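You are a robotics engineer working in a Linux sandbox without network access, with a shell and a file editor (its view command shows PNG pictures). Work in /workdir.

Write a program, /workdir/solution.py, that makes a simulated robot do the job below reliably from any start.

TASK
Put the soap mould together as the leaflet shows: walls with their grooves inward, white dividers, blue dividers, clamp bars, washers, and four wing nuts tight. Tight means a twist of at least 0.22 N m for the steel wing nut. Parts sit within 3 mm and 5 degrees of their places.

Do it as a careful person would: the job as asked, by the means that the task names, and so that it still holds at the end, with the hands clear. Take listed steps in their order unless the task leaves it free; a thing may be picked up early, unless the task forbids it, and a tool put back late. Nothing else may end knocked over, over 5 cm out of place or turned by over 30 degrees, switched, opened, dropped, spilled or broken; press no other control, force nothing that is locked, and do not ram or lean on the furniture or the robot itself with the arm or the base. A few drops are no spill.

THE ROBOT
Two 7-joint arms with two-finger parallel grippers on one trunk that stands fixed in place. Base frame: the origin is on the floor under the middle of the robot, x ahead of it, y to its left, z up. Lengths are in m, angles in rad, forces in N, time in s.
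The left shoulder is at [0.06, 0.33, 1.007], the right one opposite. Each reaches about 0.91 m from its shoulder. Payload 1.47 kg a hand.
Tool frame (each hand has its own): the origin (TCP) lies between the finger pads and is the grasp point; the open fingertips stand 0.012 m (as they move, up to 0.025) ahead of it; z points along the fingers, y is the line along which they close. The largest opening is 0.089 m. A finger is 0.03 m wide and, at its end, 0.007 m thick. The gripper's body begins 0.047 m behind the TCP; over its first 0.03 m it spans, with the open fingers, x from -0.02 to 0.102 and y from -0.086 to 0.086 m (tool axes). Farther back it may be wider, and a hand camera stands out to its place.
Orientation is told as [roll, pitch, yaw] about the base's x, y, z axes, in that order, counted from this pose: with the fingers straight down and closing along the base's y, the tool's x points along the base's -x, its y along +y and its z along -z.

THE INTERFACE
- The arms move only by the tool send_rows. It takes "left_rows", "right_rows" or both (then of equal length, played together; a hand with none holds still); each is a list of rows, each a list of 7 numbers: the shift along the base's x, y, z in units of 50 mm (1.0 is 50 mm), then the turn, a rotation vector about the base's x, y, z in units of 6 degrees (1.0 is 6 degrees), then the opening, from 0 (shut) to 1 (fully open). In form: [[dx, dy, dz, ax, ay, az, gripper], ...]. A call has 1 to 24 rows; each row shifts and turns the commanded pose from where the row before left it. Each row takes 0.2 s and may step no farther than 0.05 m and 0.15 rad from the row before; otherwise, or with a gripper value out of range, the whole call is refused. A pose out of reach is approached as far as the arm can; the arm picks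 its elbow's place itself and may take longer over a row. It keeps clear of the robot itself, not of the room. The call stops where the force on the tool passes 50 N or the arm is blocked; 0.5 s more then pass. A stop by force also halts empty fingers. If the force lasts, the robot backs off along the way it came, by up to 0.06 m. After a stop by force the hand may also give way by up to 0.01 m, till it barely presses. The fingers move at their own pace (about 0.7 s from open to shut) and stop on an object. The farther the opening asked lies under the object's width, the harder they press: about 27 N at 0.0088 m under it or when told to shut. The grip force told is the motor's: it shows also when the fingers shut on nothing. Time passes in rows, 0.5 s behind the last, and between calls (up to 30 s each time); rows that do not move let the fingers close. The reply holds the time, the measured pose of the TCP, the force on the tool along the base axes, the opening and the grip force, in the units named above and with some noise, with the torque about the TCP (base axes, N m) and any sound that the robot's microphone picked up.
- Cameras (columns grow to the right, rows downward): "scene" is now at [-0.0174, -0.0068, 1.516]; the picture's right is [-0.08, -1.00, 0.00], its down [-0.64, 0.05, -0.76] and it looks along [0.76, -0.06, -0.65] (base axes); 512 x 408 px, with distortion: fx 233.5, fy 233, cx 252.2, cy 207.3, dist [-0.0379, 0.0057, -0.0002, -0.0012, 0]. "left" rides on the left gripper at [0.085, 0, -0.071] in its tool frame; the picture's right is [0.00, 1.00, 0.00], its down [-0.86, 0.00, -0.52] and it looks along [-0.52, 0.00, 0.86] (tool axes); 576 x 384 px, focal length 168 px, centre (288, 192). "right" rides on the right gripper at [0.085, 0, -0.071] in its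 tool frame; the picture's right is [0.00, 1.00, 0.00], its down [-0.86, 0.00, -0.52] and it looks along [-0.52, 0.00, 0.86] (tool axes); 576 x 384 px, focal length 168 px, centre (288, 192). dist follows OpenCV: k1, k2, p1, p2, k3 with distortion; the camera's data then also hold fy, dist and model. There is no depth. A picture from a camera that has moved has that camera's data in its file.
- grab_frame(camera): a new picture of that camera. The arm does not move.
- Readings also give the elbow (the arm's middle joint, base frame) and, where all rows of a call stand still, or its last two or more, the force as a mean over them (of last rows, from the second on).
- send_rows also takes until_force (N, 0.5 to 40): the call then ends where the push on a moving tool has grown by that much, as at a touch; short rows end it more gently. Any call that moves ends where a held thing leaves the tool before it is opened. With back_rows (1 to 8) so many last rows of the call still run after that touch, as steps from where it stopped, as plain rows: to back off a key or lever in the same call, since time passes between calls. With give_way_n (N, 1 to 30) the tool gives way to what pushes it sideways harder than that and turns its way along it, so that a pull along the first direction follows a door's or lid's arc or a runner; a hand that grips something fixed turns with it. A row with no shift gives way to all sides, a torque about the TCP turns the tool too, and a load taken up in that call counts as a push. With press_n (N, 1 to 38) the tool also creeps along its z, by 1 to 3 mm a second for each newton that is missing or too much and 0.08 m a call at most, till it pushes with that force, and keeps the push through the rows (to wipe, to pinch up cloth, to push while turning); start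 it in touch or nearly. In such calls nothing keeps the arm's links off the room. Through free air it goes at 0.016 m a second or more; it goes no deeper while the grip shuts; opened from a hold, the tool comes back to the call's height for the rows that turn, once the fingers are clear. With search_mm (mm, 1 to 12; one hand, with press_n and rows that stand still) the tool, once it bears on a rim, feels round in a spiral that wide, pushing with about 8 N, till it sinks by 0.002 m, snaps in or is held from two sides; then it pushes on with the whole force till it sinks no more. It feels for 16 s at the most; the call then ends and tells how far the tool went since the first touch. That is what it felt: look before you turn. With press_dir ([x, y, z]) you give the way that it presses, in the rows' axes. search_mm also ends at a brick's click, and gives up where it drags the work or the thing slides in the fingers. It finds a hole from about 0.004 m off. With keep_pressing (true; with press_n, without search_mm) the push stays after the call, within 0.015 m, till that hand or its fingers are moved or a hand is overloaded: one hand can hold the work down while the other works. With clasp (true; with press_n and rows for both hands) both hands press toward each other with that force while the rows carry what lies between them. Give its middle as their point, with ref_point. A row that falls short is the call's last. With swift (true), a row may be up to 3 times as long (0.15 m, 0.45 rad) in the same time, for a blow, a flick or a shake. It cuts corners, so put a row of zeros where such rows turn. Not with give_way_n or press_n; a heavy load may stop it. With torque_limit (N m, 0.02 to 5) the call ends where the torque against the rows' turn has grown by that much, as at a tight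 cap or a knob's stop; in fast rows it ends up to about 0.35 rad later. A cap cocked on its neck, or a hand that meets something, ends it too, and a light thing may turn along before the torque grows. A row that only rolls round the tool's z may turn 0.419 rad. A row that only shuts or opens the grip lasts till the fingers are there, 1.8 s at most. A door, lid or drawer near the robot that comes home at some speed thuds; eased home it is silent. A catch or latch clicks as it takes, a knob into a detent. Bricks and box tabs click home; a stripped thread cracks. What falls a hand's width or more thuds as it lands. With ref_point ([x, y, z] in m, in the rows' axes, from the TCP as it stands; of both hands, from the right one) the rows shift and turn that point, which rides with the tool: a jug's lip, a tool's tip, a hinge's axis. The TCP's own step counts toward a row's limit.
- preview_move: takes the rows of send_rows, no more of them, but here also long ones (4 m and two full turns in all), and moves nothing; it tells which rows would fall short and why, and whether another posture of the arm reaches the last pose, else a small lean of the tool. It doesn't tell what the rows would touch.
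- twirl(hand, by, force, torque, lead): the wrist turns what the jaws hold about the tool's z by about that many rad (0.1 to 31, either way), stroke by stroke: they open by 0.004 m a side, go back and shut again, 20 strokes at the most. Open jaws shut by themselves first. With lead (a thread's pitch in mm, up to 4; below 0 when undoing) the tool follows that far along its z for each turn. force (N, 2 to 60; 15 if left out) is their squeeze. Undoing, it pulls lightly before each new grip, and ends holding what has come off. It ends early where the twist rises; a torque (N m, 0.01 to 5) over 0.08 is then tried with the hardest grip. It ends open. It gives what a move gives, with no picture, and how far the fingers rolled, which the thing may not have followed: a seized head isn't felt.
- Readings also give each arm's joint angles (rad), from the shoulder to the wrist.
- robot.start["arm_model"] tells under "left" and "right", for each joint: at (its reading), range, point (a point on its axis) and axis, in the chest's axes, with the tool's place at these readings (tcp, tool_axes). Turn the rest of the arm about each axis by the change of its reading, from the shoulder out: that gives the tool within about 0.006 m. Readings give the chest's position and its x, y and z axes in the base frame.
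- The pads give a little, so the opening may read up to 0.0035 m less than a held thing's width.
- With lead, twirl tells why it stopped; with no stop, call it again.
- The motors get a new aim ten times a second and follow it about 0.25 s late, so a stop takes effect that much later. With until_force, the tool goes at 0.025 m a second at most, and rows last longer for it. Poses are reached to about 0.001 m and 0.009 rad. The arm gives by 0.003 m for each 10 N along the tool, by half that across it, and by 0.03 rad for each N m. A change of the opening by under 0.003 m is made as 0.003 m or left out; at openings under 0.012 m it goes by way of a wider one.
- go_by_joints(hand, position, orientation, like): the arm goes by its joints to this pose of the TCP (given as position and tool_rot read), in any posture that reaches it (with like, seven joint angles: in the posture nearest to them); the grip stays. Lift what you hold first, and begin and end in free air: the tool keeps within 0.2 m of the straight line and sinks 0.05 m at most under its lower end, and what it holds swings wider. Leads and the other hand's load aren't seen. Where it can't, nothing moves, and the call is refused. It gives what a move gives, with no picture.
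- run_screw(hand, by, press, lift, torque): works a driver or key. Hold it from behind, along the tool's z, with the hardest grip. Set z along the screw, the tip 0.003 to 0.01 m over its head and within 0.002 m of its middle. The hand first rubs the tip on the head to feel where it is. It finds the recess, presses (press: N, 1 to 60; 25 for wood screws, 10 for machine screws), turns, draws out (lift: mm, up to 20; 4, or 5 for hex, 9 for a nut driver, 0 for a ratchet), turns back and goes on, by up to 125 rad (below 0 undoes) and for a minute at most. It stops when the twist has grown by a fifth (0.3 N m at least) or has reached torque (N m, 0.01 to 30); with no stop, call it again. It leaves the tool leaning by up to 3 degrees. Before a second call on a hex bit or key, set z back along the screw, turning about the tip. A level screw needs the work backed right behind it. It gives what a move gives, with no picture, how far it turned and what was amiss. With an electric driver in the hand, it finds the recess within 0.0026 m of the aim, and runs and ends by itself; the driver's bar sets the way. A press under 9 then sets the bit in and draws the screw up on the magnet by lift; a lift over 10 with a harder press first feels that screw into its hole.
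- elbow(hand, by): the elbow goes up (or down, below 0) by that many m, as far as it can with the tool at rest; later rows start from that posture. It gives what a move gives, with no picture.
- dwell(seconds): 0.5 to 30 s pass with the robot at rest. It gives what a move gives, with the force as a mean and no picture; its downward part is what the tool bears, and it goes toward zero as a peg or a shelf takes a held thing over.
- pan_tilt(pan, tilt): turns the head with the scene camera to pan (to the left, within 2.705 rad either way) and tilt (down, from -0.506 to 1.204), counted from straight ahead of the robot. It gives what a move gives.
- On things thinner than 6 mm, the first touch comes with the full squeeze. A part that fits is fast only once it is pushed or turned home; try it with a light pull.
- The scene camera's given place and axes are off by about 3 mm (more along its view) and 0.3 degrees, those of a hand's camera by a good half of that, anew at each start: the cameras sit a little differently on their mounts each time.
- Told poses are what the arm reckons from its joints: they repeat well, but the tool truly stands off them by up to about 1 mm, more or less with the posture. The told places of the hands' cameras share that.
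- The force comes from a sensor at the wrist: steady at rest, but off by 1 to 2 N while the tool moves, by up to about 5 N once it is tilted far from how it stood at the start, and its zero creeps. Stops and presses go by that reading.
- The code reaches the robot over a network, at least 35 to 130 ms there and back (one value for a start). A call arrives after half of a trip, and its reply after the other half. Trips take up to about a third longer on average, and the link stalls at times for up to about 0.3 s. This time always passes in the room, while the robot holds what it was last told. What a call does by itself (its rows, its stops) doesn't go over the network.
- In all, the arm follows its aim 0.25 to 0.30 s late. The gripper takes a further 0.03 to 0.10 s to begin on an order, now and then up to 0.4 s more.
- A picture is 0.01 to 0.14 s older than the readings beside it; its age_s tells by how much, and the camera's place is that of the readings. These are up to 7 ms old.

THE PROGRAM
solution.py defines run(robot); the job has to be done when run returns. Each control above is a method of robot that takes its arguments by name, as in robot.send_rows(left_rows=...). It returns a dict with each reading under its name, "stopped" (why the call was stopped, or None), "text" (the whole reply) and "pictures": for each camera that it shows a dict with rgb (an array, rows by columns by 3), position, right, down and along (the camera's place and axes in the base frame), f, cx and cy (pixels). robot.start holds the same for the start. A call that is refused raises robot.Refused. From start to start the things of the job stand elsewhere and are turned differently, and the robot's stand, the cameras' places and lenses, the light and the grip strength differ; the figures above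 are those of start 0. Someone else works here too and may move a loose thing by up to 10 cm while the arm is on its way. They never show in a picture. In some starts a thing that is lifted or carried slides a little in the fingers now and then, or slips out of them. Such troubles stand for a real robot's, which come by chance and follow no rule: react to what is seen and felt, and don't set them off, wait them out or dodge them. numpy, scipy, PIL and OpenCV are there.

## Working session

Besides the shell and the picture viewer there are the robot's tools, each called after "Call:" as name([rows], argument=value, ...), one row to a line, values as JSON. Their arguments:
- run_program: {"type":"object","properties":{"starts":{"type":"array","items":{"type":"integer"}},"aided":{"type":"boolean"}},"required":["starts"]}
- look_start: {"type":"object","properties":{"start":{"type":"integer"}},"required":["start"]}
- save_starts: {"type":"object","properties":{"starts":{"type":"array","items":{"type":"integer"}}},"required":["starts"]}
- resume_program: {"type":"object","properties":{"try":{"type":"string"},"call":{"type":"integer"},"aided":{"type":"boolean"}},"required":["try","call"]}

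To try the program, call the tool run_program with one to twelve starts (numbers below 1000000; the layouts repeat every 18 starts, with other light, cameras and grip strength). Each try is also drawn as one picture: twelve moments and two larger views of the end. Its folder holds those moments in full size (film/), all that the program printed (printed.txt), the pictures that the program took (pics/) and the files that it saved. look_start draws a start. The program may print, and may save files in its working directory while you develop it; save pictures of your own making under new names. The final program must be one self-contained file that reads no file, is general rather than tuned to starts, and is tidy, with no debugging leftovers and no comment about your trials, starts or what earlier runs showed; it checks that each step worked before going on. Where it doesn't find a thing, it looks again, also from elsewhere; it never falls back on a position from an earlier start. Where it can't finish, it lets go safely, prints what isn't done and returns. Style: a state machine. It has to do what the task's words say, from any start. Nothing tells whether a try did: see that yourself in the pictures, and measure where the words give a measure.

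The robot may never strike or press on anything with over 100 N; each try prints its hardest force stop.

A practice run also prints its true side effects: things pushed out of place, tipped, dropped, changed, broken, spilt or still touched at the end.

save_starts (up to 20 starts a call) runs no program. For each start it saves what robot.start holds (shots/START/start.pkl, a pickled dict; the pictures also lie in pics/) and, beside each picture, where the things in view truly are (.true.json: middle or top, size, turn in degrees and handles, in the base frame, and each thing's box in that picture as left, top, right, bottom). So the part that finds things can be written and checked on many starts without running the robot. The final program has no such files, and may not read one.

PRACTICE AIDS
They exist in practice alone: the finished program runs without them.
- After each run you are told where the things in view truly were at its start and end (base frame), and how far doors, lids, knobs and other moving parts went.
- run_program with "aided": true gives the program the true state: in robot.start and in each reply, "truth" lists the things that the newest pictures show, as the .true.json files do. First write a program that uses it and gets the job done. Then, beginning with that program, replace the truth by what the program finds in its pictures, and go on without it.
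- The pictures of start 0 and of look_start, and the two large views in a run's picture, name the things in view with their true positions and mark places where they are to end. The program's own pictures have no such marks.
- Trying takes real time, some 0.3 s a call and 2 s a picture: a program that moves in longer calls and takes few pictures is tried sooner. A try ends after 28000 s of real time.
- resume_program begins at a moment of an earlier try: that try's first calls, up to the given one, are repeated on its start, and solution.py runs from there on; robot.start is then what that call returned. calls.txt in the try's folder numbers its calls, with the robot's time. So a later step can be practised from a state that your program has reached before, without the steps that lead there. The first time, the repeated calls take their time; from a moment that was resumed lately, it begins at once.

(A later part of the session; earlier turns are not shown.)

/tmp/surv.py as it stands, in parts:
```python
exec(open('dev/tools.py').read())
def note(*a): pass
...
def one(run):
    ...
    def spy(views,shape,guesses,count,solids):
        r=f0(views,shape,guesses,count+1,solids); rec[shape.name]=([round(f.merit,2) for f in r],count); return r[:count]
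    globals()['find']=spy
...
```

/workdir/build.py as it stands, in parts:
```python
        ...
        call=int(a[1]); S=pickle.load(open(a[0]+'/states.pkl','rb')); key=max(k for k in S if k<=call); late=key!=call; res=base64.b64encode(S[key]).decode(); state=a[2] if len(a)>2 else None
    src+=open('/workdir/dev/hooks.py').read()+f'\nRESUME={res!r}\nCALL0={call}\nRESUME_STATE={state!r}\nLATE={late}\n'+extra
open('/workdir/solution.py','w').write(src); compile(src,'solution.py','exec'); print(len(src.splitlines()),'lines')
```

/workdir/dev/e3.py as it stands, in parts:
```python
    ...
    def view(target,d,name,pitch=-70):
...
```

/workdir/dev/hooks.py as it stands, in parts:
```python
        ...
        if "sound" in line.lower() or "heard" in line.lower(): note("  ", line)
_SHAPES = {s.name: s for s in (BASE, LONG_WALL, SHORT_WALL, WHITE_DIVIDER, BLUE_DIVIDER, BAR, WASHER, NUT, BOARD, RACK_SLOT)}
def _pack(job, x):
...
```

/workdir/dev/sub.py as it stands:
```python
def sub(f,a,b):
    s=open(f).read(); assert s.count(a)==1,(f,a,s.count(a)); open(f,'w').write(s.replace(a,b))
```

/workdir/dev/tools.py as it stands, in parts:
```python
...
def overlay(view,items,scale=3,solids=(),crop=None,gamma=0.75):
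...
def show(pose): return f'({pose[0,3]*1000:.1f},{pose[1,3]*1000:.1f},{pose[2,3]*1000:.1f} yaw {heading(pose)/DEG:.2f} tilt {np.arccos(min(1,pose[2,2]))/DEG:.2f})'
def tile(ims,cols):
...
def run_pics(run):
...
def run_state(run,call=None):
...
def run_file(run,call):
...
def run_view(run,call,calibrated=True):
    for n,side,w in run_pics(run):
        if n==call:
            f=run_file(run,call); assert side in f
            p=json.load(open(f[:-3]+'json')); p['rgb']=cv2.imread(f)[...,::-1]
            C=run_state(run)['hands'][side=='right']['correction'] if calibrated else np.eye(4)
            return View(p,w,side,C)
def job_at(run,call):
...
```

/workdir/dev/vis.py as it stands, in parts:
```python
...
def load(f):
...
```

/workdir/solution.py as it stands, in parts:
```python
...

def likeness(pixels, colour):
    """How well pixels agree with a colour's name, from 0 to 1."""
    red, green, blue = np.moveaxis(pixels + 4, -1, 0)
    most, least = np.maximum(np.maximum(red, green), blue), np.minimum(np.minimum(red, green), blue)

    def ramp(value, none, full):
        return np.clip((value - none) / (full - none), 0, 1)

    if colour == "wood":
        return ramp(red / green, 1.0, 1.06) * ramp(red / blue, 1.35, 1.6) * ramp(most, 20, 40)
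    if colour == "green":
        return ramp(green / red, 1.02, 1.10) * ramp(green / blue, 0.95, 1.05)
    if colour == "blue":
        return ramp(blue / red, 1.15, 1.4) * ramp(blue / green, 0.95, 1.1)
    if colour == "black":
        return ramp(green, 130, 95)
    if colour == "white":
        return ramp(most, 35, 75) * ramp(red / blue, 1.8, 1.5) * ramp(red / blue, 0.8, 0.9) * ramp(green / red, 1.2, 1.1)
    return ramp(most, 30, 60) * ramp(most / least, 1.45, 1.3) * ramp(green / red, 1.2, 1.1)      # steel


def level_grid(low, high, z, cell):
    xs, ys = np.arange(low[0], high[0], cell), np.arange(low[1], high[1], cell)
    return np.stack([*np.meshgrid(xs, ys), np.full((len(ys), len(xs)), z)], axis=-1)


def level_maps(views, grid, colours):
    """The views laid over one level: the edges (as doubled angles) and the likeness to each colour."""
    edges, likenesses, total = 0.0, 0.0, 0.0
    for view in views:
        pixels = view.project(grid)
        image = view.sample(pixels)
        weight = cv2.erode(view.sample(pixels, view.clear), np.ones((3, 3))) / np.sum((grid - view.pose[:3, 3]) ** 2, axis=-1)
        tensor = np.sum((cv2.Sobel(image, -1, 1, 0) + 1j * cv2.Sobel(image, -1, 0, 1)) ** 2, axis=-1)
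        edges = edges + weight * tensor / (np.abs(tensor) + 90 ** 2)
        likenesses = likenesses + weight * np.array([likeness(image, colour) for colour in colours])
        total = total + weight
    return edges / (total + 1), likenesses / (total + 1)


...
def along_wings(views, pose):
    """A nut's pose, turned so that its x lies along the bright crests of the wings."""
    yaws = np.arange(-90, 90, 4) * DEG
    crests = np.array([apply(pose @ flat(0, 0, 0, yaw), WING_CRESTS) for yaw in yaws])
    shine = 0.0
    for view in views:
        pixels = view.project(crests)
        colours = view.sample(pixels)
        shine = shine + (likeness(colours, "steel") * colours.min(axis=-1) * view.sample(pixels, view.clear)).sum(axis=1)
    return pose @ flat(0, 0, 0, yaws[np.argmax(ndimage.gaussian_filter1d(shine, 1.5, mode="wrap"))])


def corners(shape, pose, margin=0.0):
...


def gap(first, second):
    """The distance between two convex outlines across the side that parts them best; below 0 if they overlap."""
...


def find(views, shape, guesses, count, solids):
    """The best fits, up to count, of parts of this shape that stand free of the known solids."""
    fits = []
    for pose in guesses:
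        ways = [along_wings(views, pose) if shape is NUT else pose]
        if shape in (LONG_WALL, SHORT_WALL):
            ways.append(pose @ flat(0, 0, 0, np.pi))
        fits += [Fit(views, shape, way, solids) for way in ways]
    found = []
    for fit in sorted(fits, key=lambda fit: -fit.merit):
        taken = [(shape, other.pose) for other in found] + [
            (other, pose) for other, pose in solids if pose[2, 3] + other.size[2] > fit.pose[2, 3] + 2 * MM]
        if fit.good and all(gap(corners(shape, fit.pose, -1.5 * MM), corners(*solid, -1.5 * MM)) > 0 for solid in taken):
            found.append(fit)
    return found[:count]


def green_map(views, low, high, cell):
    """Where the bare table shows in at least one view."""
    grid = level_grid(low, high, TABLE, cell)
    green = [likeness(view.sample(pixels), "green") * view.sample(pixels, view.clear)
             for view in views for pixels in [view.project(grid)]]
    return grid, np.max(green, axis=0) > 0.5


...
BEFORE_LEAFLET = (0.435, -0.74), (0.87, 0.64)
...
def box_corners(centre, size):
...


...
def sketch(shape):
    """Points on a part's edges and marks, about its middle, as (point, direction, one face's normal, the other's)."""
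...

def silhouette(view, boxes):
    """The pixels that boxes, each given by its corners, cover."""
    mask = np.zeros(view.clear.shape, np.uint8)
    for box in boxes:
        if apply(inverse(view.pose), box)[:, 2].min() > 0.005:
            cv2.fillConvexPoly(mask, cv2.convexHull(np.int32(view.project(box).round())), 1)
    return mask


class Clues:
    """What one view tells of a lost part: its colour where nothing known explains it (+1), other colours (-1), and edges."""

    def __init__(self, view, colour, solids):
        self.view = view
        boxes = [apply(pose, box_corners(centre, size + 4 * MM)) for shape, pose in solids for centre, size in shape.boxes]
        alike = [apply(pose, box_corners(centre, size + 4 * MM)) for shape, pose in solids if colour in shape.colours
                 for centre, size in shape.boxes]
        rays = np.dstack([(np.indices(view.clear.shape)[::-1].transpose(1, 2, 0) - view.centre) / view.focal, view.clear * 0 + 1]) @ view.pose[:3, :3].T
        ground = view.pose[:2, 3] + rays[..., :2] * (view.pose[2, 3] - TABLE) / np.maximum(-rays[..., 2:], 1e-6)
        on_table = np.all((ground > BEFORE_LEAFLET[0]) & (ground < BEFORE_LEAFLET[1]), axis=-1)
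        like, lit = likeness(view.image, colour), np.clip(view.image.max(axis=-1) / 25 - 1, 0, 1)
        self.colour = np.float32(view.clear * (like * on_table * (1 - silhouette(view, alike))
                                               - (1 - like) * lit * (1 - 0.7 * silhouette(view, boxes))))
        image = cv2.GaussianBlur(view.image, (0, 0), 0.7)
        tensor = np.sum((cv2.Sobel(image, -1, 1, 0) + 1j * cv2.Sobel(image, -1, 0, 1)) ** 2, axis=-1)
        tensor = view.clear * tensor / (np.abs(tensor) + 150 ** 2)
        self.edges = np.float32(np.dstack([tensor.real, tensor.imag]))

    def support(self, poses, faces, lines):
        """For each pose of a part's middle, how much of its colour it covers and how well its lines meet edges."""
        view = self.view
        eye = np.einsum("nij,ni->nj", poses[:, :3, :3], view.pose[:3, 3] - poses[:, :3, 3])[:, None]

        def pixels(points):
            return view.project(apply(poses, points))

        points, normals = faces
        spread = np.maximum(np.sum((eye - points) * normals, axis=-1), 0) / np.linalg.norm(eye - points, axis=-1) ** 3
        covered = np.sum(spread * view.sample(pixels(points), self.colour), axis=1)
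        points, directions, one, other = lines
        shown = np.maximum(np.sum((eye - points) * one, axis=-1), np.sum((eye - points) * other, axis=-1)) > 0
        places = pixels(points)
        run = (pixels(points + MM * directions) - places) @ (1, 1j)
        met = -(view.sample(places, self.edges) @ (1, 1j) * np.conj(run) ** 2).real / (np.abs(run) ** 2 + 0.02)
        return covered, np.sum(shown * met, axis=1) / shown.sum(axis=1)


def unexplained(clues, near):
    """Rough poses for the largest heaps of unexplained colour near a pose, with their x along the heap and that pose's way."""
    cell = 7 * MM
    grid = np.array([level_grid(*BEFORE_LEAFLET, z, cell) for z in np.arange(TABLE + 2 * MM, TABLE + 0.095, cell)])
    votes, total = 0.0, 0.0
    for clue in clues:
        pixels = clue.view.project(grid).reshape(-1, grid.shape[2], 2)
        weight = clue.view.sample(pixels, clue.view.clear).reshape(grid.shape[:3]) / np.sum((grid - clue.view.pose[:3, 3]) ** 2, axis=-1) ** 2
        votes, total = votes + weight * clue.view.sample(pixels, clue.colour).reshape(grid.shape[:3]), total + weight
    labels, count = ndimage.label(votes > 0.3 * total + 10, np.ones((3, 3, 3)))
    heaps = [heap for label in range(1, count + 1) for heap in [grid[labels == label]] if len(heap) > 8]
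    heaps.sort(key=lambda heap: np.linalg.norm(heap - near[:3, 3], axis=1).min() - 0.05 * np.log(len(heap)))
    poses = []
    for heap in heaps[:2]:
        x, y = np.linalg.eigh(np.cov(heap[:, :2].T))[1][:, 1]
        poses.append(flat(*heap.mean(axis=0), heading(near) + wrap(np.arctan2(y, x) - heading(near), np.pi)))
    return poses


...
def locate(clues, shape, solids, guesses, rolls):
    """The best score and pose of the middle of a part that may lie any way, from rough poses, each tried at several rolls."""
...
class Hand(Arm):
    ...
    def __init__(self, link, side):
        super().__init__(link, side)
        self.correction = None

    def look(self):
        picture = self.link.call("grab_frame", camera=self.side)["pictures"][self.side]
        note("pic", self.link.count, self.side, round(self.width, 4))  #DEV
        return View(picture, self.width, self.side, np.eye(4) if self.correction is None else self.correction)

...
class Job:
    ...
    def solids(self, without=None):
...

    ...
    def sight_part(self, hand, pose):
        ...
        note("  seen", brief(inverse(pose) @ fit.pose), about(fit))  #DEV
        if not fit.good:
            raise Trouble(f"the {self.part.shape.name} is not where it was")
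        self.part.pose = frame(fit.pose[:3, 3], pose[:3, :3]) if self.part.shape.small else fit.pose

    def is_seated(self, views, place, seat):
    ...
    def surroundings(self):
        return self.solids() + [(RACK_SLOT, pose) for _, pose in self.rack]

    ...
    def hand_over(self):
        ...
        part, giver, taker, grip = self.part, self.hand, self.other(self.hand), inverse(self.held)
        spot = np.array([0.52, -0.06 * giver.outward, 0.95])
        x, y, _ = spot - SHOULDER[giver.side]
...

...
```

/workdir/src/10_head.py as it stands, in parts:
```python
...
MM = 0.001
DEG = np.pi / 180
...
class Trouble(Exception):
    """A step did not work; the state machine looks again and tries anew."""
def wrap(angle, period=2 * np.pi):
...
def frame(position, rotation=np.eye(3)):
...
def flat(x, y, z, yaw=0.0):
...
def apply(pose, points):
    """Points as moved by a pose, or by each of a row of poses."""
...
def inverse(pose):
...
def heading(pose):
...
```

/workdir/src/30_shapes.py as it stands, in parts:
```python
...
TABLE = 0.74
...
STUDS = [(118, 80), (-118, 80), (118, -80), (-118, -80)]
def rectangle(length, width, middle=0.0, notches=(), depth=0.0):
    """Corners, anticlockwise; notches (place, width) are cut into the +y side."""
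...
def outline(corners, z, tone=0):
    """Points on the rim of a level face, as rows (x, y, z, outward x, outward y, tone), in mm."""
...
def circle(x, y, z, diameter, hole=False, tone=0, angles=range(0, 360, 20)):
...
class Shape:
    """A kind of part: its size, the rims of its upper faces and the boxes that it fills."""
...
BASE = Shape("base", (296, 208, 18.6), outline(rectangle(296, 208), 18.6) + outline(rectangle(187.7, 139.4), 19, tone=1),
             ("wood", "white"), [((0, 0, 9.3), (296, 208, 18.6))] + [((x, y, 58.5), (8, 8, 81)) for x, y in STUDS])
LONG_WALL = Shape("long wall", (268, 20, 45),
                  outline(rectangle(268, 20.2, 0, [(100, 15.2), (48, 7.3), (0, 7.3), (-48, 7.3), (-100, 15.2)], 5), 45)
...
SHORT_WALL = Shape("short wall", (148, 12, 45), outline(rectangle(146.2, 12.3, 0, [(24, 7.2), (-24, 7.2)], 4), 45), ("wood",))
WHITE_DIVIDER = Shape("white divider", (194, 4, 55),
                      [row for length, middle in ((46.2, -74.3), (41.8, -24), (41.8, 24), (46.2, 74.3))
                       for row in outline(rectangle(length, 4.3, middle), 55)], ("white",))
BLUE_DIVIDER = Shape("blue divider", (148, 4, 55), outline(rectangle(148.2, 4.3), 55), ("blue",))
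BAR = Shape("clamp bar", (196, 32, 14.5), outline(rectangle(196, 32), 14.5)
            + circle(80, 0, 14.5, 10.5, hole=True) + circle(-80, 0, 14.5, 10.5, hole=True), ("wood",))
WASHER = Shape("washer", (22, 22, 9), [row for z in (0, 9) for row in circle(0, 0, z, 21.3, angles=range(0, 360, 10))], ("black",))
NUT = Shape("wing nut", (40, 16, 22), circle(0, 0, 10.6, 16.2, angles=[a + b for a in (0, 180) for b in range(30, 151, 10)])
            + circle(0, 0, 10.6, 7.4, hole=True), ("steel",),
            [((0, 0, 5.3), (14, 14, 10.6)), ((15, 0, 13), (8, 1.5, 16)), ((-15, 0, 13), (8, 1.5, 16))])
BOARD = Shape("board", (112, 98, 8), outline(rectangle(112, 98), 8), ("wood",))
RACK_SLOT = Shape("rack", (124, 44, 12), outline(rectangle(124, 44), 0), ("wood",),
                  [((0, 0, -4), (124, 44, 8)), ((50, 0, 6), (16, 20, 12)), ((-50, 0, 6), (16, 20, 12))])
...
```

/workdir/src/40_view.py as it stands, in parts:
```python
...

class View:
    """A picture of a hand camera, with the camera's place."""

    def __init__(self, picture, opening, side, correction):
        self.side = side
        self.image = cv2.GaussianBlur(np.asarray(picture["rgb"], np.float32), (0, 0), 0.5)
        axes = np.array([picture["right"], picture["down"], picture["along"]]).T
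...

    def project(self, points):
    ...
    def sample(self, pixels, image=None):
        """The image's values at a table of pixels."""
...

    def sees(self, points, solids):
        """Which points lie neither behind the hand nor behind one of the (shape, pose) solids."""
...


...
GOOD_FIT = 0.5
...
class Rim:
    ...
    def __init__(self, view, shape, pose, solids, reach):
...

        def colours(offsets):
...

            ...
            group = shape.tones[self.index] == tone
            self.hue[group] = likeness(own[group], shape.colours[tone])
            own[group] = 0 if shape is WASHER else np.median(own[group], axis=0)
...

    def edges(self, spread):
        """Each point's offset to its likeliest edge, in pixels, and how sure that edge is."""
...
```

```bash
cd /workdir && python - <<'EOF'
exec(open('dev/sub.py').read())
sub('src/40_view.py', '''class View:
    """A picture of a hand camera, with the camera's place."""

    def __init__(self, picture, opening, side, correction):
        self.side = side
''', '''def white_point(picture):
    """The camera's brightness and colour cast, as the hand's white shell shows them."""
    return np.median(picture["rgb"][345:380, 230:350], axis=(0, 1)) / 165


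class View:
    """A picture of a hand camera, with the camera's place."""

    def __init__(self, picture, opening, side, correction, white):
        self.side, self.white = side, np.float32(white)
''')
sub('src/40_view.py', '''    def sees(self, points, solids):''', '''    def likeness(self, pixels, colour):
        """How well pixels of this picture agree with a colour's name, from 0 to 1."""
        balanced = np.minimum(pixels / self.white, 255 / self.white.max()) + 4
        red, green, blue = np.moveaxis(balanced, -1, 0)
        most = balanced.max(axis=-1)

        def ramp(value, none, full):
            return np.clip((value - none) / (full - none), 0, 1)

        if colour == "wood":
            return ramp(red / green, 0.93, 0.98) * ramp(red / blue, 1.15, 1.33) * ramp(most, 20, 40)
        if colour == "green":
            return ramp(green / red, 1.09, 1.17) * ramp(green / blue, 0.83, 0.91)
        if colour == "blue":
            return ramp(blue / red, 1.4, 1.7) * ramp(blue / green, 1.1, 1.27)
        if colour == "black":
            return ramp(green, 130, 95)
        pale = ramp(red / blue, 1.42, 1.22) * ramp(red / blue, 0.64, 0.73) * ramp(green / red, 1.27, 1.17)
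        return pale * (ramp(most, 35, 75) if colour == "white" else ramp(most, 30, 60))

    def sees(self, points, solids):''')
sub('src/40_view.py', "self.hue[group] = likeness(", "self.hue[group] = view.likeness(")
s=open('src/50_find.py').read()
a=s.index('def likeness'); b=s.index('def level_grid')
s=s[:a]+s[b:]
s=s.replace('[likeness(image, colour)','[view.likeness(image, colour)').replace('(likeness(colours, "steel")','(view.likeness(colours, "steel")').replace('[likeness(view.sample(pixels), "green")','[view.likeness(view.sample(pixels), "green")')
open('src/50_find.py','w').write(s)
sub('src/55_fallen.py', "like, lit = likeness(view.image, colour)", "like, lit = view.likeness(view.image, colour)")
sub('src/70_job.py', "        self.correction = None\n", "        self.correction = self.white = None\n")
sub('src/70_job.py', """        return View(picture, self.width, self.side, np.eye(4) if self.correction is None else self.correction)""",
"""        self.white = white_point(picture) if self.white is None else self.white
        return View(picture, self.width, self.side, np.eye(4) if self.correction is None else self.correction, self.white)""")
sub('dev/tools.py', "            return View(p,w,side,C)", """            first=next(n for n,s,_ in run_pics(run) if s==side)
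            W=run_state(run)['hands'][side=='right'].get('white')
            if W is None: W=white_point({'rgb':cv2.imread(run_file(run,first))[...,::-1]})
            return View(p,w,side,C,W)""")
EOF
sed -i 's/r=f0(views,shape,guesses,count+1,solids); rec\[shape.name\]=(\[round(f.merit,2) for f in r\],count)/r=f0(views,shape,guesses,count+1,solids); rec[shape.name]=([round(float(f.merit),2) for f in r],count); len(r)>count and rec.update({brief(min((inverse(q.pose)@r[-1].pose for q in r[:-1]),key=lambda p:np.linalg.norm(p[:3,3])))[1:].replace(" r",""):([0],1)})/; s/k\[:6\]/(k[:6] if k[0].isalpha() else k)/' /tmp/surv.py; OMP_NUM_THREADS=1 python /tmp/surv.py | tee /tmp/surv1.txt
```

```text
018_start44 long w:0.93 clamp :0.92 short :0.91 board:0.67 white :0.73(+0.52) -0.1,2.4,-8.0 0.0,0.0,0.44>:0 blue d:0.8 washer:0.98 wing n:0.83
018_start45 long w:0.86 clamp :0.83 short :0.92 board:0.55 white :0.83 blue d:0.86 washer:0.87 wing n:0.75
018_start46 long w:0.92 clamp :0.9 short :0.95 board:0.66 white :0.8(+0.56) -0.1,-2.0,-8.0 0.0,0.0,0.42>:0 blue d:0.89 washer:0.91 wing n:0.85
018_start47 long w:0.84 clamp :0.87 short :0.86 board:0.64 white :0.78 blue d:0.9 washer:0.9 wing n:0.91
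019_start48 long w:0.88 clamp :0.95 short :0.86 board:0.69 white :0.85(+0.54) 0.2,-3.2,-8.0 0.0,0.0,0.37>:0 blue d:0.92(+0.52) 0.1,-2.3,-8.0 0.0,0.0,0.06>:0 washer:0.87 wing n:0.9
019_start49 long w:0.9 clamp :0.95 short :0.84 board:0.67 white :0.88 blue d:0.94(+0.62) -0.7,1.8,-8.0 0.0,0.0,0.11>:0 washer:0.79 wing n:0.96
019_start50 long w:0.93 clamp :0.91 short :0.91 board:0.68 white :0.85(+0.5) 0.6,-1.6,-8.0 0.0,0.0,-0.07>:0 blue d:0.84(+0.55) -0.5,2.7,-8.0 0.0,0.0,-0.48>:0 washer:0.94 wing n:0.85
019_start51 long w:0.91 clamp :0.96 short :0.84 board:0.65 white :0.89 blue d:0.88(+0.65) -0.8,1.6,-8.0 0.0,0.0,0.04>:0 washer:0.91 wing n:0.89
019_start52 long w:0.75 clamp :0.76 short :0.79 board:0.66 white :0.89 blue d:0.87(+0.51) -0.5,2.0,-8.0 0.0,0.0,0.39>:0 washer:0.81 wing n:0.86
019_start53 long w:0.92 clamp :0.89 short :0.92 board:0.67 white :0.79 blue d:0.88 washer:0.99 wing n:0.92
020_start54 long w:0.85 clamp :0.92 short :0.83 board:0.68 white :0.86(+0.55) 0.2,-2.4,-8.0 0.0,0.0,0.35>:0 blue d:0.9(+0.64) -0.5,2.0,-8.0 0.0,0.0,-0.02>:0 washer:0.84 wing n:0.92
020_start55 long w:0.85 clamp :0.92 short :0.84 board:0.69 white :0.89(+0.58) -0.5,-2.1,-8.0 0.0,0.0,0.09>:0 blue d:0.88(+0.59) -0.9,2.6,-8.0 0.0,0.0,0.04>:0 washer:0.84 wing n:0.95
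020_start56 long w:0.9 clamp :0.97 short :0.89 board:0.71 white :0.84(+0.62) -0.8,-2.6,-8.0 0.0,0.0,0.03>:0 blue d:0.83(+0.61) -0.9,1.7,-8.0 0.0,0.0,0.16>:0 washer:0.97 wing n:0.84
020_start57 long w:0.94 clamp :0.96 short :0.92 board:0.71 white :0.84(+0.53) -0.2,-3.3,-8.0 0.0,0.0,0.73>:0 blue d:0.94(+0.51) -0.6,-2.7,-8.0 0.0,0.0,-0.34>:0 washer:0.95 wing n:0.96
020_start58 long w:0.83 clamp :0.9 short :0.83 board:0.6 white :0.86 blue d:0.94 washer:0.84 wing n:0.87
020_start59 long w:0.88 clamp :0.92 short :0.88 board:0.68 white :0.84(+0.6) 0.1,-2.8,-8.0 0.0,0.0,0.13>:0 blue d:0.81(+0.62) 0.1,1.5,-8.0 0.0,0.0,0.12>:0 washer:0.78(+0.5) -31.5,-492.1,0.0 0.0,0.0,-0.00>:0 wing n:0.93
020_start60 long w:0.85 clamp :0.89 short :0.84 board:0.7 white :0.85 blue d:0.86(+0.61) -0.9,2.8,-8.0 0.0,0.0,0.05>:0 washer:0.87 wing n:0.94
020_start61 long w:0.94 clamp :0.98 short :0.95 board:0.64 white :0.88 blue d:0.92 washer:0.9 wing n:0.83
020_start62 long w:0.86 clamp :0.89 short :0.86 board:0.69 white :0.88 blue d:0.93 washer:0.84 wing n:0.96
020_start63 long w:0.87 clamp :0.9 short :0.87 board:0.66 white :0.87(+0.53) -0.1,2.8,-8.0 0.0,0.0,-0.03>:0 blue d:0.92(+0.57) 0.1,1.4,-8.0 0.0,0.0,-0.08>:0 washer:0.87 wing n:0.9
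020_start64 long w:0.81 clamp :0.84 short :0.85 board:0.61 white :0.84 blue d:0.87(+0.57) -0.8,1.9,-8.0 0.0,0.0,0.15>:0 washer:0.91 wing n:0.86
020_start65 long w:0.83 clamp :0.88 short :0.85 board:0.67 white :0.82 blue d:0.91 washer:0.83 wing n:0.91
026_start67 long w:0.82 clamp :0.85 short :0.85 board:0.67 white :0.87 blue d:0.93(+0.62) -1.1,1.7,-8.0 0.0,0.0,0.34>:0 washer:0.84 wing n:0.92
026_start68 long w:0.84 clamp :0.95 short :0.85 board:0.66 white :0.89 blue d:0.9 washer:0.85 wing n:0.93
026_start69 long w:0.78 clamp :0.86 short :0.93 board:0.66 white :0.84 blue d:0.83(+0.61) -1.9,2.7,-8.0 0.0,0.0,0.45>:0 washer:0.94 wing n:0.84
026_start70 long w:0.81 clamp :0.8 short :0.88 board:0.62 white :0.79 blue d:0.88(+0.52) 1.0,-1.8,-8.0 0.0,0.0,0.16>:0 washer:0.81 wing n:0.89
```

```bash
cd /workdir && python - <<'EOF'
exec(open('dev/sub.py').read())
s=open('src/55_fallen.py').read()
a=s.index('def silhouette'); b=s.index('def unexplained')
s=s[:a]+'''class Clues:
    """What one view tells of a lost part: its colour where nothing known explains it (+1), other colours (-1), and new edges."""

    def __init__(self, view, colour, solids):
        self.view, eye = view, view.pose[:3, 3]
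        rays = np.dstack([(np.indices(view.clear.shape)[::-1].transpose(1, 2, 0) - view.centre) / view.focal, np.ones(view.clear.shape)])
        rays = rays @ view.pose[:3, :3].T / np.linalg.norm(rays, axis=-1, keepdims=True)
        self.depth = np.float32((eye[2] - TABLE) / np.maximum(-rays[..., 2], 1e-3))
        ground = eye[:2] + rays[..., :2] * self.depth[..., None]
        known = np.all((ground > BEFORE_LEAFLET[0]) & (ground < BEFORE_LEAFLET[1]), axis=-1)
        alike, faces = np.uint8(~known), np.float32(known)
        boxes = [(shape, pose, *box) for shape, pose in solids for box in shape.boxes]
        for number, (shape, pose, centre, size) in enumerate(boxes, 1):
            local, start = rays[view.region(apply(pose, box_corners(centre, size)))] @ pose[:3, :3] + 1e-9, apply(inverse(pose), eye)
            planes = (centre - np.sign(local) * size / 2 - start) / local
            region = view.region(apply(pose, box_corners(centre, size)))
            enter = planes.max(axis=-1)
            hit = (enter > 0) & (enter < np.minimum(self.depth[region], (planes + size / np.abs(local)).min(axis=-1)))
            self.depth[region][hit], alike[region][hit] = enter[hit], shape.colours[0] == colour
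            faces[region][hit] = 3 * number + planes[hit].argmax(axis=-1)
        like, lit = view.likeness(view.image, colour), np.clip(view.image.max(axis=-1) / 25 - 1, 0, 1)
        self.colour = np.float32(view.clear * (like * (1 - cv2.dilate(alike, np.ones((5, 5)))) - (1 - like) * lit))
        image = cv2.GaussianBlur(view.image, (0, 0), 0.7)
        tensor = np.sum((cv2.Sobel(image, -1, 1, 0) + 1j * cv2.Sobel(image, -1, 0, 1)) ** 2, axis=-1)
        tensor *= view.clear * np.where(cv2.morphologyEx(faces, cv2.MORPH_GRADIENT, np.ones((4, 4))), 0.3, 1) / (np.abs(tensor) + 150 ** 2)
        self.edges = np.float32(np.dstack([tensor.real, tensor.imag]))

    def find(self, points):
        """Where points lie in the picture, and whether nothing known hides them."""
        pixels = self.view.project(points)
        return pixels, np.linalg.norm(points - self.view.pose[:3, 3], axis=-1) < self.view.sample(pixels, self.depth) + 4 * MM

    def support(self, poses, faces, lines):
        """For each pose of a part's middle, how much of its colour it covers and how well its lines meet edges."""
        view = self.view
        eye = np.einsum("nij,ni->nj", poses[:, :3, :3], view.pose[:3, 3] - poses[:, :3, 3])[:, None]
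        points, normals = faces
        pixels, unhidden = self.find(apply(poses, points))
        spread = np.maximum(np.sum((eye - points) * normals, axis=-1), 0) / np.linalg.norm(eye - points, axis=-1) ** 3
        covered = np.sum(unhidden * spread * view.sample(pixels, self.colour), axis=1)
        points, directions, one, other = lines
        pixels, unhidden = self.find(apply(poses, points))
        shown = np.maximum(np.sum((eye - points) * one, axis=-1), np.sum((eye - points) * other, axis=-1)) > 0
        run = (view.project(apply(poses, points + MM * directions)) - pixels) @ (1, 1j)
        met = -(view.sample(pixels, self.edges) @ (1, 1j) * np.conj(run) ** 2).real / (np.abs(run) ** 2 + 0.02)
        return covered, np.sum(unhidden * shown * met, axis=1) / shown.sum(axis=1)


'''+s[b:]
s=s.replace('''            local, start = rays[view.region(apply(pose, box_corners(centre, size)))] @ pose[:3, :3] + 1e-9, apply(inverse(pose), eye)
            planes = (centre - np.sign(local) * size / 2 - start) / local
            region = view.region(apply(pose, box_corners(centre, size)))
''','''            tips = np.int32(np.clip(view.project(apply(pose, box_corners(centre, size))), 0, 999))
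            region = np.s_[tips[:, 1].min():tips[:, 1].max() + 2, tips[:, 0].min():tips[:, 0].max() + 2]
            local = rays[region] @ pose[:3, :3] + 1e-9
            planes = (centre - np.sign(local) * size / 2 - apply(inverse(pose), eye)) / local
''')
s=s.replace('''        pixels = clue.view.project(grid).reshape(-1, grid.shape[2], 2)
        weight = clue.view.sample(pixels, clue.view.clear).reshape(grid.shape[:3]) / np.sum((grid - clue.view.pose[:3, 3]) ** 2, axis=-1) ** 2
        votes, total = votes + weight * clue.view.sample(pixels, clue.colour).reshape(grid.shape[:3]), total + weight
    labels, count = ndimage.label(votes > 0.3 * total + 10, np.ones((3, 3, 3)))
''','''        pixels, unhidden = clue.find(rows)
        weight = unhidden * clue.view.sample(pixels, clue.view.clear) / np.sum((rows - clue.view.pose[:3, 3]) ** 2, axis=-1) ** 2
        votes, total = votes + weight * clue.view.sample(pixels, clue.colour), total + weight
    labels, count = ndimage.label((votes > 0.3 * total + 60).reshape(grid.shape[:3]), np.ones((3, 3, 3)))
''').replace("    votes, total = 0.0, 0.0\n","    rows, votes, total = np.vstack(grid), 0.0, 0.0\n")
open('src/55_fallen.py','w').write(s)
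sub('src/40_view.py','''        pale = ramp(red / blue, 1.42, 1.22) * ramp(red / blue, 0.64, 0.73) * ramp(green / red, 1.27, 1.17)
        return pale * (ramp(most, 35, 75) if colour == "white" else ramp(most, 30, 60))''','''        return ramp(red / blue, 1.42, 1.22) * ramp(red / blue, 0.64, 0.73) * ramp(green / red, 1.27, 1.17) * ramp(most, 32, 68)''')
s=open('src/30_shapes.py').read().replace('("steel",)','("white",)')
s=s.replace('''LONG_WALL = Shape(''','''LINER = Shape("liner and studs", (187.7, 139.4, 19), outline(rectangle(187.7, 139.4), 19), ("white",),
              [((0, 0, 9.6), (187.7, 139.4, 19.2))] + [((x, y, 59), (8.4, 8.4, 81)) for x, y in STUDS])
LONG_WALL = Shape(''',1)
open('src/30_shapes.py','w').write(s)
sub('src/50_find.py','"steel"','"white"')
sub('src/50_find.py','''    found = []
    for fit in sorted(fits, key=lambda fit: -fit.merit):
        taken = [(shape, other.pose) for other in found] + [
            (other, pose) for other, pose in solids if pose[2, 3] + other.size[2] > fit.pose[2, 3] + 2 * MM]
        if fit.good and all(gap(corners(shape, fit.pose, -1.5 * MM), corners(*solid, -1.5 * MM)) > 0 for solid in taken):
''','''    found, overlap = [], min(3 * MM, shape.size[1] - 6 * MM)
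    for fit in sorted(fits, key=lambda fit: -fit.merit):
        taken = [(shape, other.pose) for other in found] + [
            (other, pose) for other, pose in solids if pose[2, 3] + other.size[2] > fit.pose[2, 3] + 2 * MM]
        if fit.merit > (0.35 if shape is BOARD else GOOD_FIT) and all(gap(corners(shape, fit.pose), corners(*solid)) > -overlap for solid in taken):
''')
sub('src/70_job.py',"return self.solids() + [(RACK_SLOT, pose) for _, pose in self.rack]","return self.solids() + [(LINER, self.base)] + [(RACK_SLOT, pose) for _, pose in self.rack]")
sub('dev/hooks.py',"BOARD, RACK_SLOT)}","BOARD, RACK_SLOT, LINER)}")
EOF
cat /tmp/l2.py
```

```text
exec(open('/workdir/dev/tools.py').read())
import time
SS={s.name:s for s in (BASE, LONG_WALL, SHORT_WALL, WHITE_DIVIDER, BLUE_DIVIDER, BAR, WASHER, NUT, BOARD,RACK_SLOT)}
def draw(v,shape,centre,half=(130,90),k=3):
    u=v.project(centre[None,:3,3])[0]; x=int(np.clip(u[0]-half[0],0,576-2*half[0])); y=int(np.clip(u[1]-half[1],0,384-2*half[1]))
    im=overlay(v,[],k,gamma=0.85)
    P=apply(centre,sketch(shape)[0])
    for uv in v.project(P): cv2.circle(im,tuple(np.int32(np.round(((uv+0.5)*k-0.5)*8))),12,(255,0,255),-1,cv2.LINE_AA,3)
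    return im[y*k:(y+2*half[1])*k,x*k:(x+2*half[0])*k]
def case(run,call):
    F=pickle.load(open(run+'/fallen.pkl','rb'))[call]
    V=[run_view(run,p[0]) for p in [p for p in run_pics(run) if p[0]<=call][-17:]]
    return F,SS[F['shape']],[(SS[n],p) for n,p in F['solids']],V[:12],V[12:]
def err(F,centre):
    t=F['truth']
    return t and (np.round((centre[:3,3]-t['centre'])*1000,1).tolist(),'tilt',t['tilt'],round(np.arccos(centre[2,2])/DEG),'yaw',t['yaw'],round(heading(centre)/DEG))
if __name__=='__main__':
  ims=[]
  for a in sys.argv[1:]:
    run,call=a.split(':'); run=glob.glob('runs/'+run+'*')[0]
    F,shape,solids,S,V=case(run,int(call)); t=time.time()
    C=[Clues(v,shape.colours[0],solids) for v in V]
    s,c=locate(C,shape,solids,[F['centre']],6)
    print(a,shape.name,round(s,2),err(F,c),round(time.time()-t,1))
    ims+=[draw(V[i],shape,c,(130,110),2) for i in (0,2,3)]
  cv2.imwrite('/tmp/a.png',tile(ims,3))
```

```bash
cd /workdir && cat > /tmp/l2.py <<'EOF'
exec(open('/workdir/dev/tools.py').read())
import time
SS={s.name:s for s in (BASE, LONG_WALL, SHORT_WALL, WHITE_DIVIDER, BLUE_DIVIDER, BAR, WASHER, NUT, BOARD,RACK_SLOT,LINER)}
def draw(v,shape,centre,half=(130,90),k=3):
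    u=v.project(centre[None,:3,3])[0]; x=int(np.clip(u[0]-half[0],0,576-2*half[0])); y=int(np.clip(u[1]-half[1],0,384-2*half[1]))
    im=overlay(v,[],k,gamma=0.85)
    P=apply(centre,sketch(shape)[0])
    for uv in v.project(P): cv2.circle(im,tuple(np.int32(np.round(((uv+0.5)*k-0.5)*8))),12,(255,0,255),-1,cv2.LINE_AA,3)
    return im[y*k:(y+2*half[1])*k,x*k:(x+2*half[0])*k]
def case(run,call):
    F=pickle.load(open(run+'/fallen.pkl','rb'))[call]
    V=[run_view(run,p[0]) for p in [p for p in run_pics(run) if p[0]<=call][-17:]]
    solids=[(SS[n],p) for n,p in F['solids']]
    if not any(s is LINER for s,_ in solids): solids+=[(LINER,p) for s,p in solids if s is BASE]
    return F,SS[F['shape']],solids,V[:12],V[12:]
def err(F,centre):
    t=F['truth']
    return t and (np.round((centre[:3,3]-t['centre'])*1000,1).tolist(),'tilt',t['tilt'],round(np.arccos(centre[2,2])/DEG),'yaw',t['yaw'],round(heading(centre)/DEG))
def last_pose(run,call):
    p=run_state(run,call)['rest']['part']
    return p[1]['pose']
if __name__=='__main__':
  ims=[]
  for a in sys.argv[1:]:
    run,call=a.split(':'); run=glob.glob('runs/'+run+'*')[0]
    F,shape,solids,S,V=case(run,int(call)); t=time.time()
    C=[Clues(v,shape.colours[0],solids) for v in S]; t1=time.time()-t
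    p=last_pose(run,int(call)-1); last=flat(*p[:2,3],TABLE+0.04,heading(p))
    G=unexplained(C,last); print('   guesses',[show(g) for g in G],show(last))
    s0,c0=locate(C,shape,solids,G+[last],3)
    print(a,'rough',round(s0,2),show(c0),err(F,c0),round(t1,1),round(time.time()-t,1))
    C=[Clues(v,shape.colours[0],solids) for v in V]
    s,c=locate(C,shape,solids,[c0],6)
    print(a,shape.name,round(s,2),err(F,c),round(time.time()-t,1))
    near=sorted(range(5),key=lambda i:np.linalg.norm(V[i].pose[:3,3]-c[:3,3]))
    ims+=[draw(V[i],shape,c,(130,110),2) for i in near[:2]]
    k=near[0]; v=V[k]; v.image=np.dstack([127+127*C[k].colour]*3)+np.dstack([120*np.linalg.norm(C[k].edges,axis=-1),0*C[k].colour,0*C[k].colour]); ims.append(draw(v,shape,c,(130,110),2))
  cv2.imwrite('/tmp/a.png',tile(ims,3))
EOF
python /tmp/l2.py 026_start70:300 026_start70:247 026_start68:144 025:165
```

```text
   guesses ['(461.3,37.0,814.9 yaw 98.09 tilt 0.00)'] (722.6,-273.5,780.0 yaw 13.15 tilt 0.00)
   tries [0.12, 0.56, 0.41, -0.18, -0.2, -0.19]
   ways [0.56, 0.46, 0.56, 0.46]
026_start70:300 rough 0.56 (450.9,39.8,806.4 yaw 158.43 tilt 89.85) ([-102.1, 42.8, 19.4], 'tilt', 0, 90, 'yaw', 90.0, 158) 0.8 12.0
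   tries [0.61, 0.62, 0.62, 0.22, 0.52, 0.52]
   ways [0.62, 0.52, 0.62, 0.52]
026_start70:300 white divider 0.62 ([-101.1, 42.7, 18.9], 'tilt', 0, 90, 'yaw', 90.0, 158) 23.6
   guesses ['(722.5,-244.9,765.5 yaw 12.43 tilt 0.00)'] (684.3,-231.9,780.0 yaw 33.72 tilt 0.00)
   tries [1.11, 1.16, 1.16, 1.1, 1.1, 1.1]
   ways [1.23, 1.4, 1.23, 1.4]
026_start70:247 rough 1.4 (717.7,-247.5,746.6 yaw 12.93 tilt 99.68) ([-1.3, 0.5, 0.6], 'tilt', 99, 100, 'yaw', 13.0, 13) 0.8 11.8
   tries [1.68, 1.68, 1.68, 1.68, 1.46, 1.46]
   ways [1.68, 1.46, 1.68, 1.46]
026_start70:247 white divider 1.68 ([-1.5, 0.5, 0.9], 'tilt', 99, 98, 'yaw', 13.0, 13) 22.5
   guesses ['(652.8,24.8,781.3 yaw 90.31 tilt 0.00)', '(682.9,16.0,831.8 yaw 95.89 tilt 0.00)'] (611.3,-12.7,780.0 yaw 89.61 tilt 0.00)
   tries [1.16, 1.14, 1.14, 0.84, 0.95, 0.95, 0.95, 1.14, 1.18]
   ways [1.17, 1.22, 1.17, 1.22]
026_start68:144 rough 1.22 (657.3,30.2,773.1 yaw 92.79 tilt 90.79) ([0.3, -0.8, 0.1], 'tilt', 89, 91, 'yaw', 93.0, 93) 0.8 20.7
   tries [1.35, 1.35, 1.35, 1.31, 1.31, 1.31]
   ways [1.35, 1.31, 1.35, 1.31]
026_start68:144 long wall 1.35 ([1.2, 2.1, 1.0], 'tilt', 89, 91, 'yaw', 93.0, 93) 36.4
   guesses ['(673.3,171.7,771.2 yaw 173.01 tilt 0.00)', '(587.7,205.0,825.6 yaw 180.00 tilt 0.00)'] (666.9,170.7,780.0 yaw 173.11 tilt 0.00)
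   tries [0.43, 0.5, 0.41, 0.29, 0.2, 0.28, 0.43, 0.3, 0.39]
   ways [0.51, 0.51, 0.51, 0.51]
025:165 rough 0.51 (666.7,170.2,764.3 yaw 173.09 tilt 179.89) ([0.7, -0.8, 2.3], 'tilt', 0, 180, 'yaw', 173.0, 173) 0.8 21.6
   tries [0.57, 0.57, 0.57, 0.58, 0.43, 0.58]
   ways [0.59, 0.57, 0.58, 0.57]
025:165 long wall 0.59 ([0.5, -0.3, 1.8], 'tilt', 0, 2, 'yaw', 173.0, 173) 37.9
```

View /tmp/a.png

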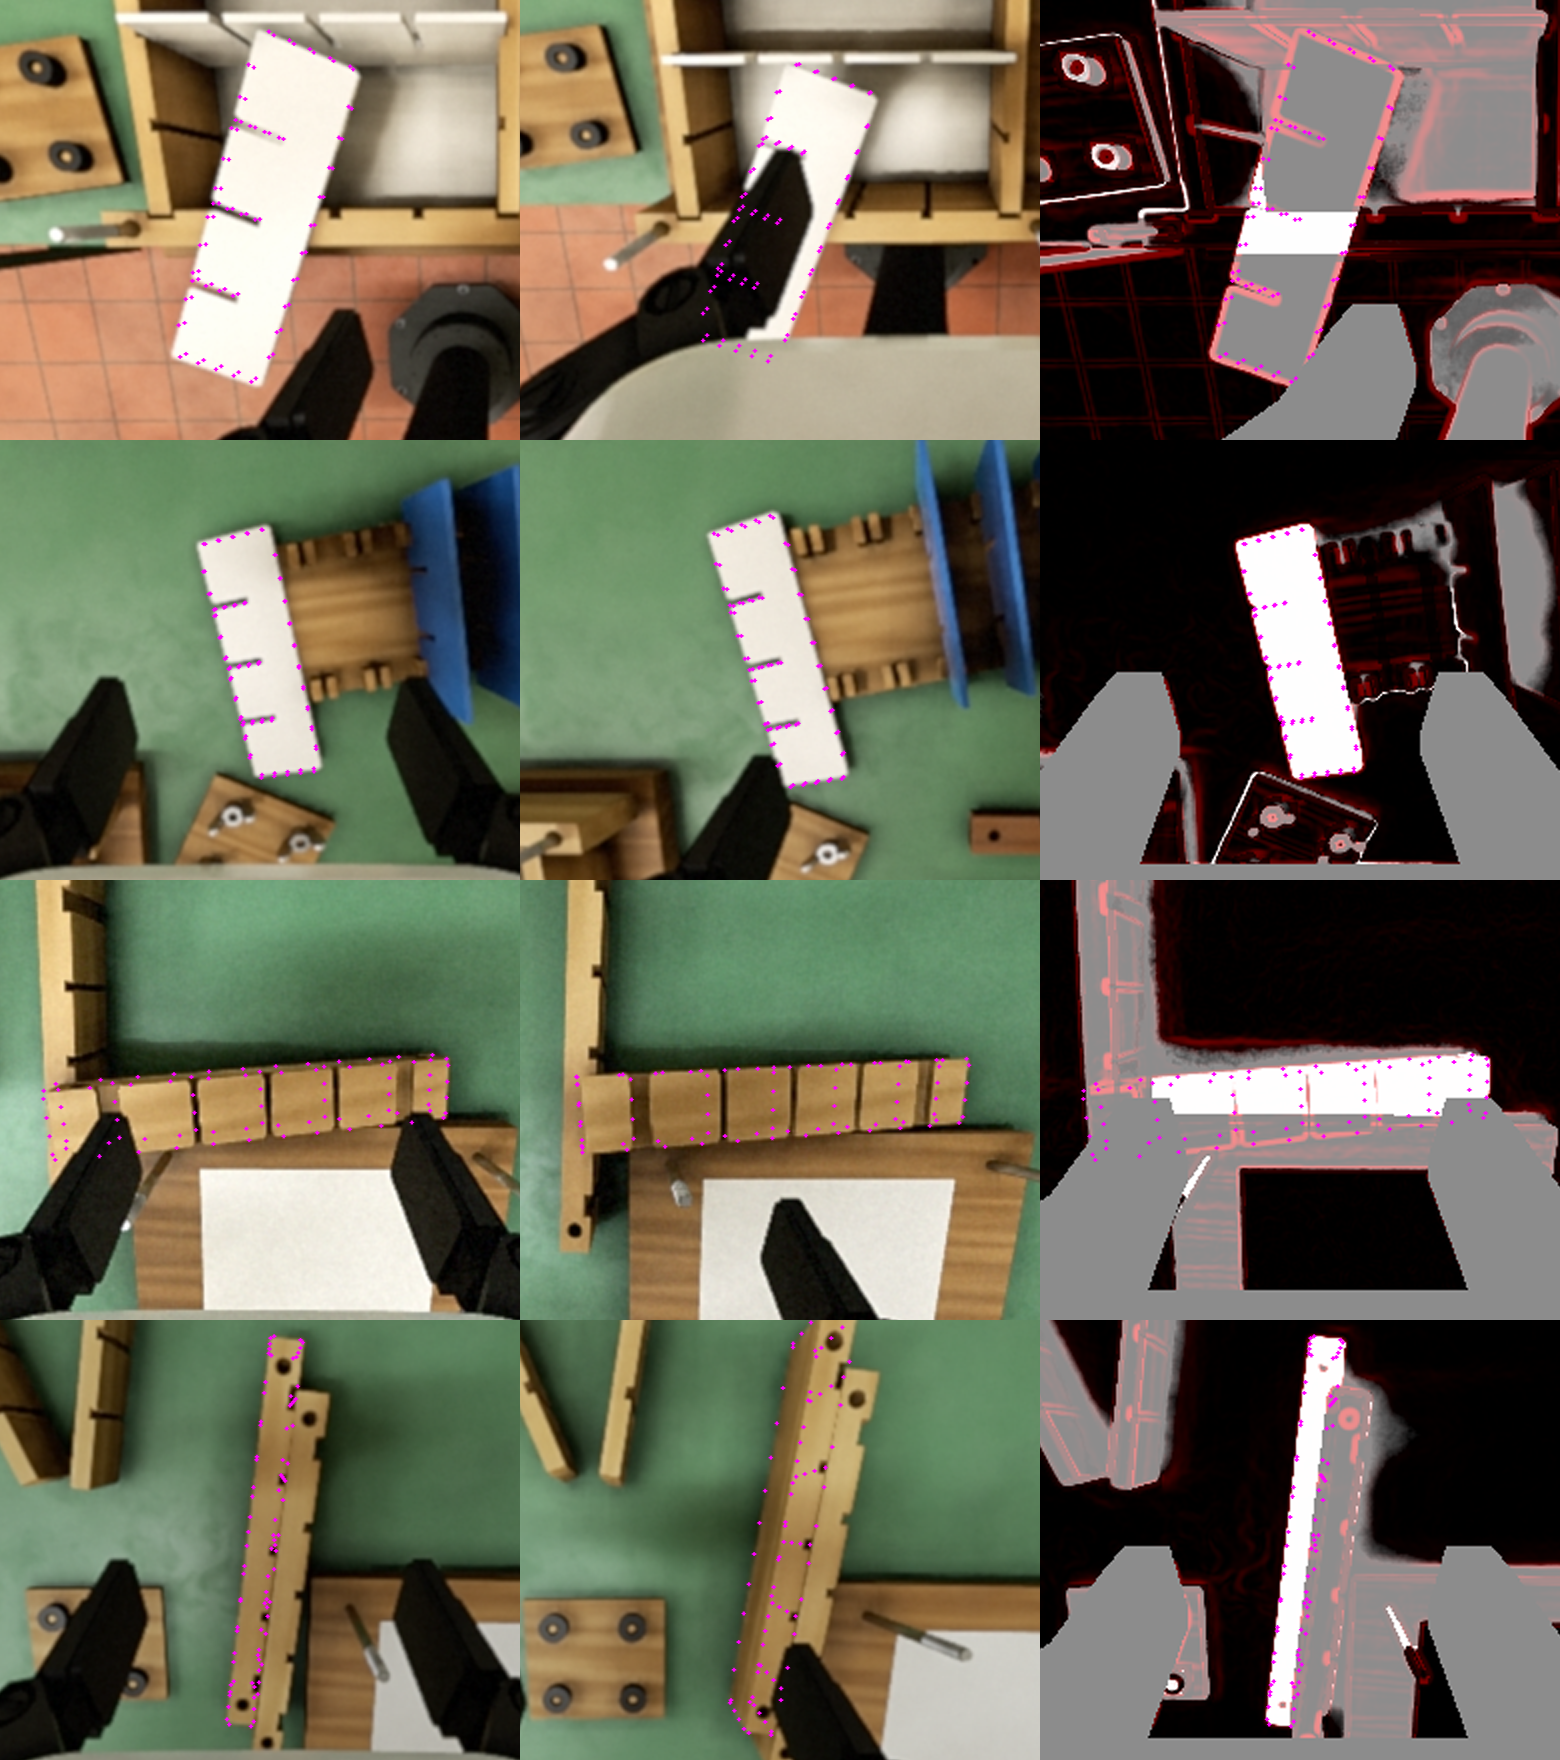

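```bash
cd /workdir && python - <<'EOF'
exec(open('dev/sub.py').read())
sub('src/70_job.py','''        if not fit.good:
            raise Trouble(f"the {self.part.shape.name} is not where it was")
        self.part.pose = frame(fit.pose[:3, 3], pose[:3, :3]) if self.part.shape.small else fit.pose
''','''        if fit.good:
            self.part.pose = frame(fit.pose[:3, 3], pose[:3, :3]) if self.part.shape.small else fit.pose
        elif self.held is None:     # in the other hand, its place is known well enough without
            raise Trouble(f"the {self.part.shape.name} is not where it was")
''')
sub('src/70_job.py','spot = np.array([0.52, -0.06 * giver.outward, 0.95])','spot = np.array([0.56, -0.06 * giver.outward, 0.95])')
sub('src/55_fallen.py','''        x, y = np.linalg.eigh(np.cov(heap[:, :2].T))[1][:, 1]
        poses.append(flat(*heap.mean(axis=0), heading(near) + wrap(np.arctan2(y, x) - heading(near), np.pi)))
''','''        spreads, (xs, ys) = np.linalg.eigh(np.cov(heap[:, :2].T))
        yaws = np.arctan2(ys[1], xs[1]) + np.arange(1 if spreads[1] > 0.03 ** 2 else 3) * np.pi / 3
        poses += [flat(*heap.mean(axis=0), heading(near) + wrap(yaw - heading(near), np.pi)) for yaw in yaws]
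''')
EOF
./mkdrop 1 0.4 0
```

```text
1889 lines
```

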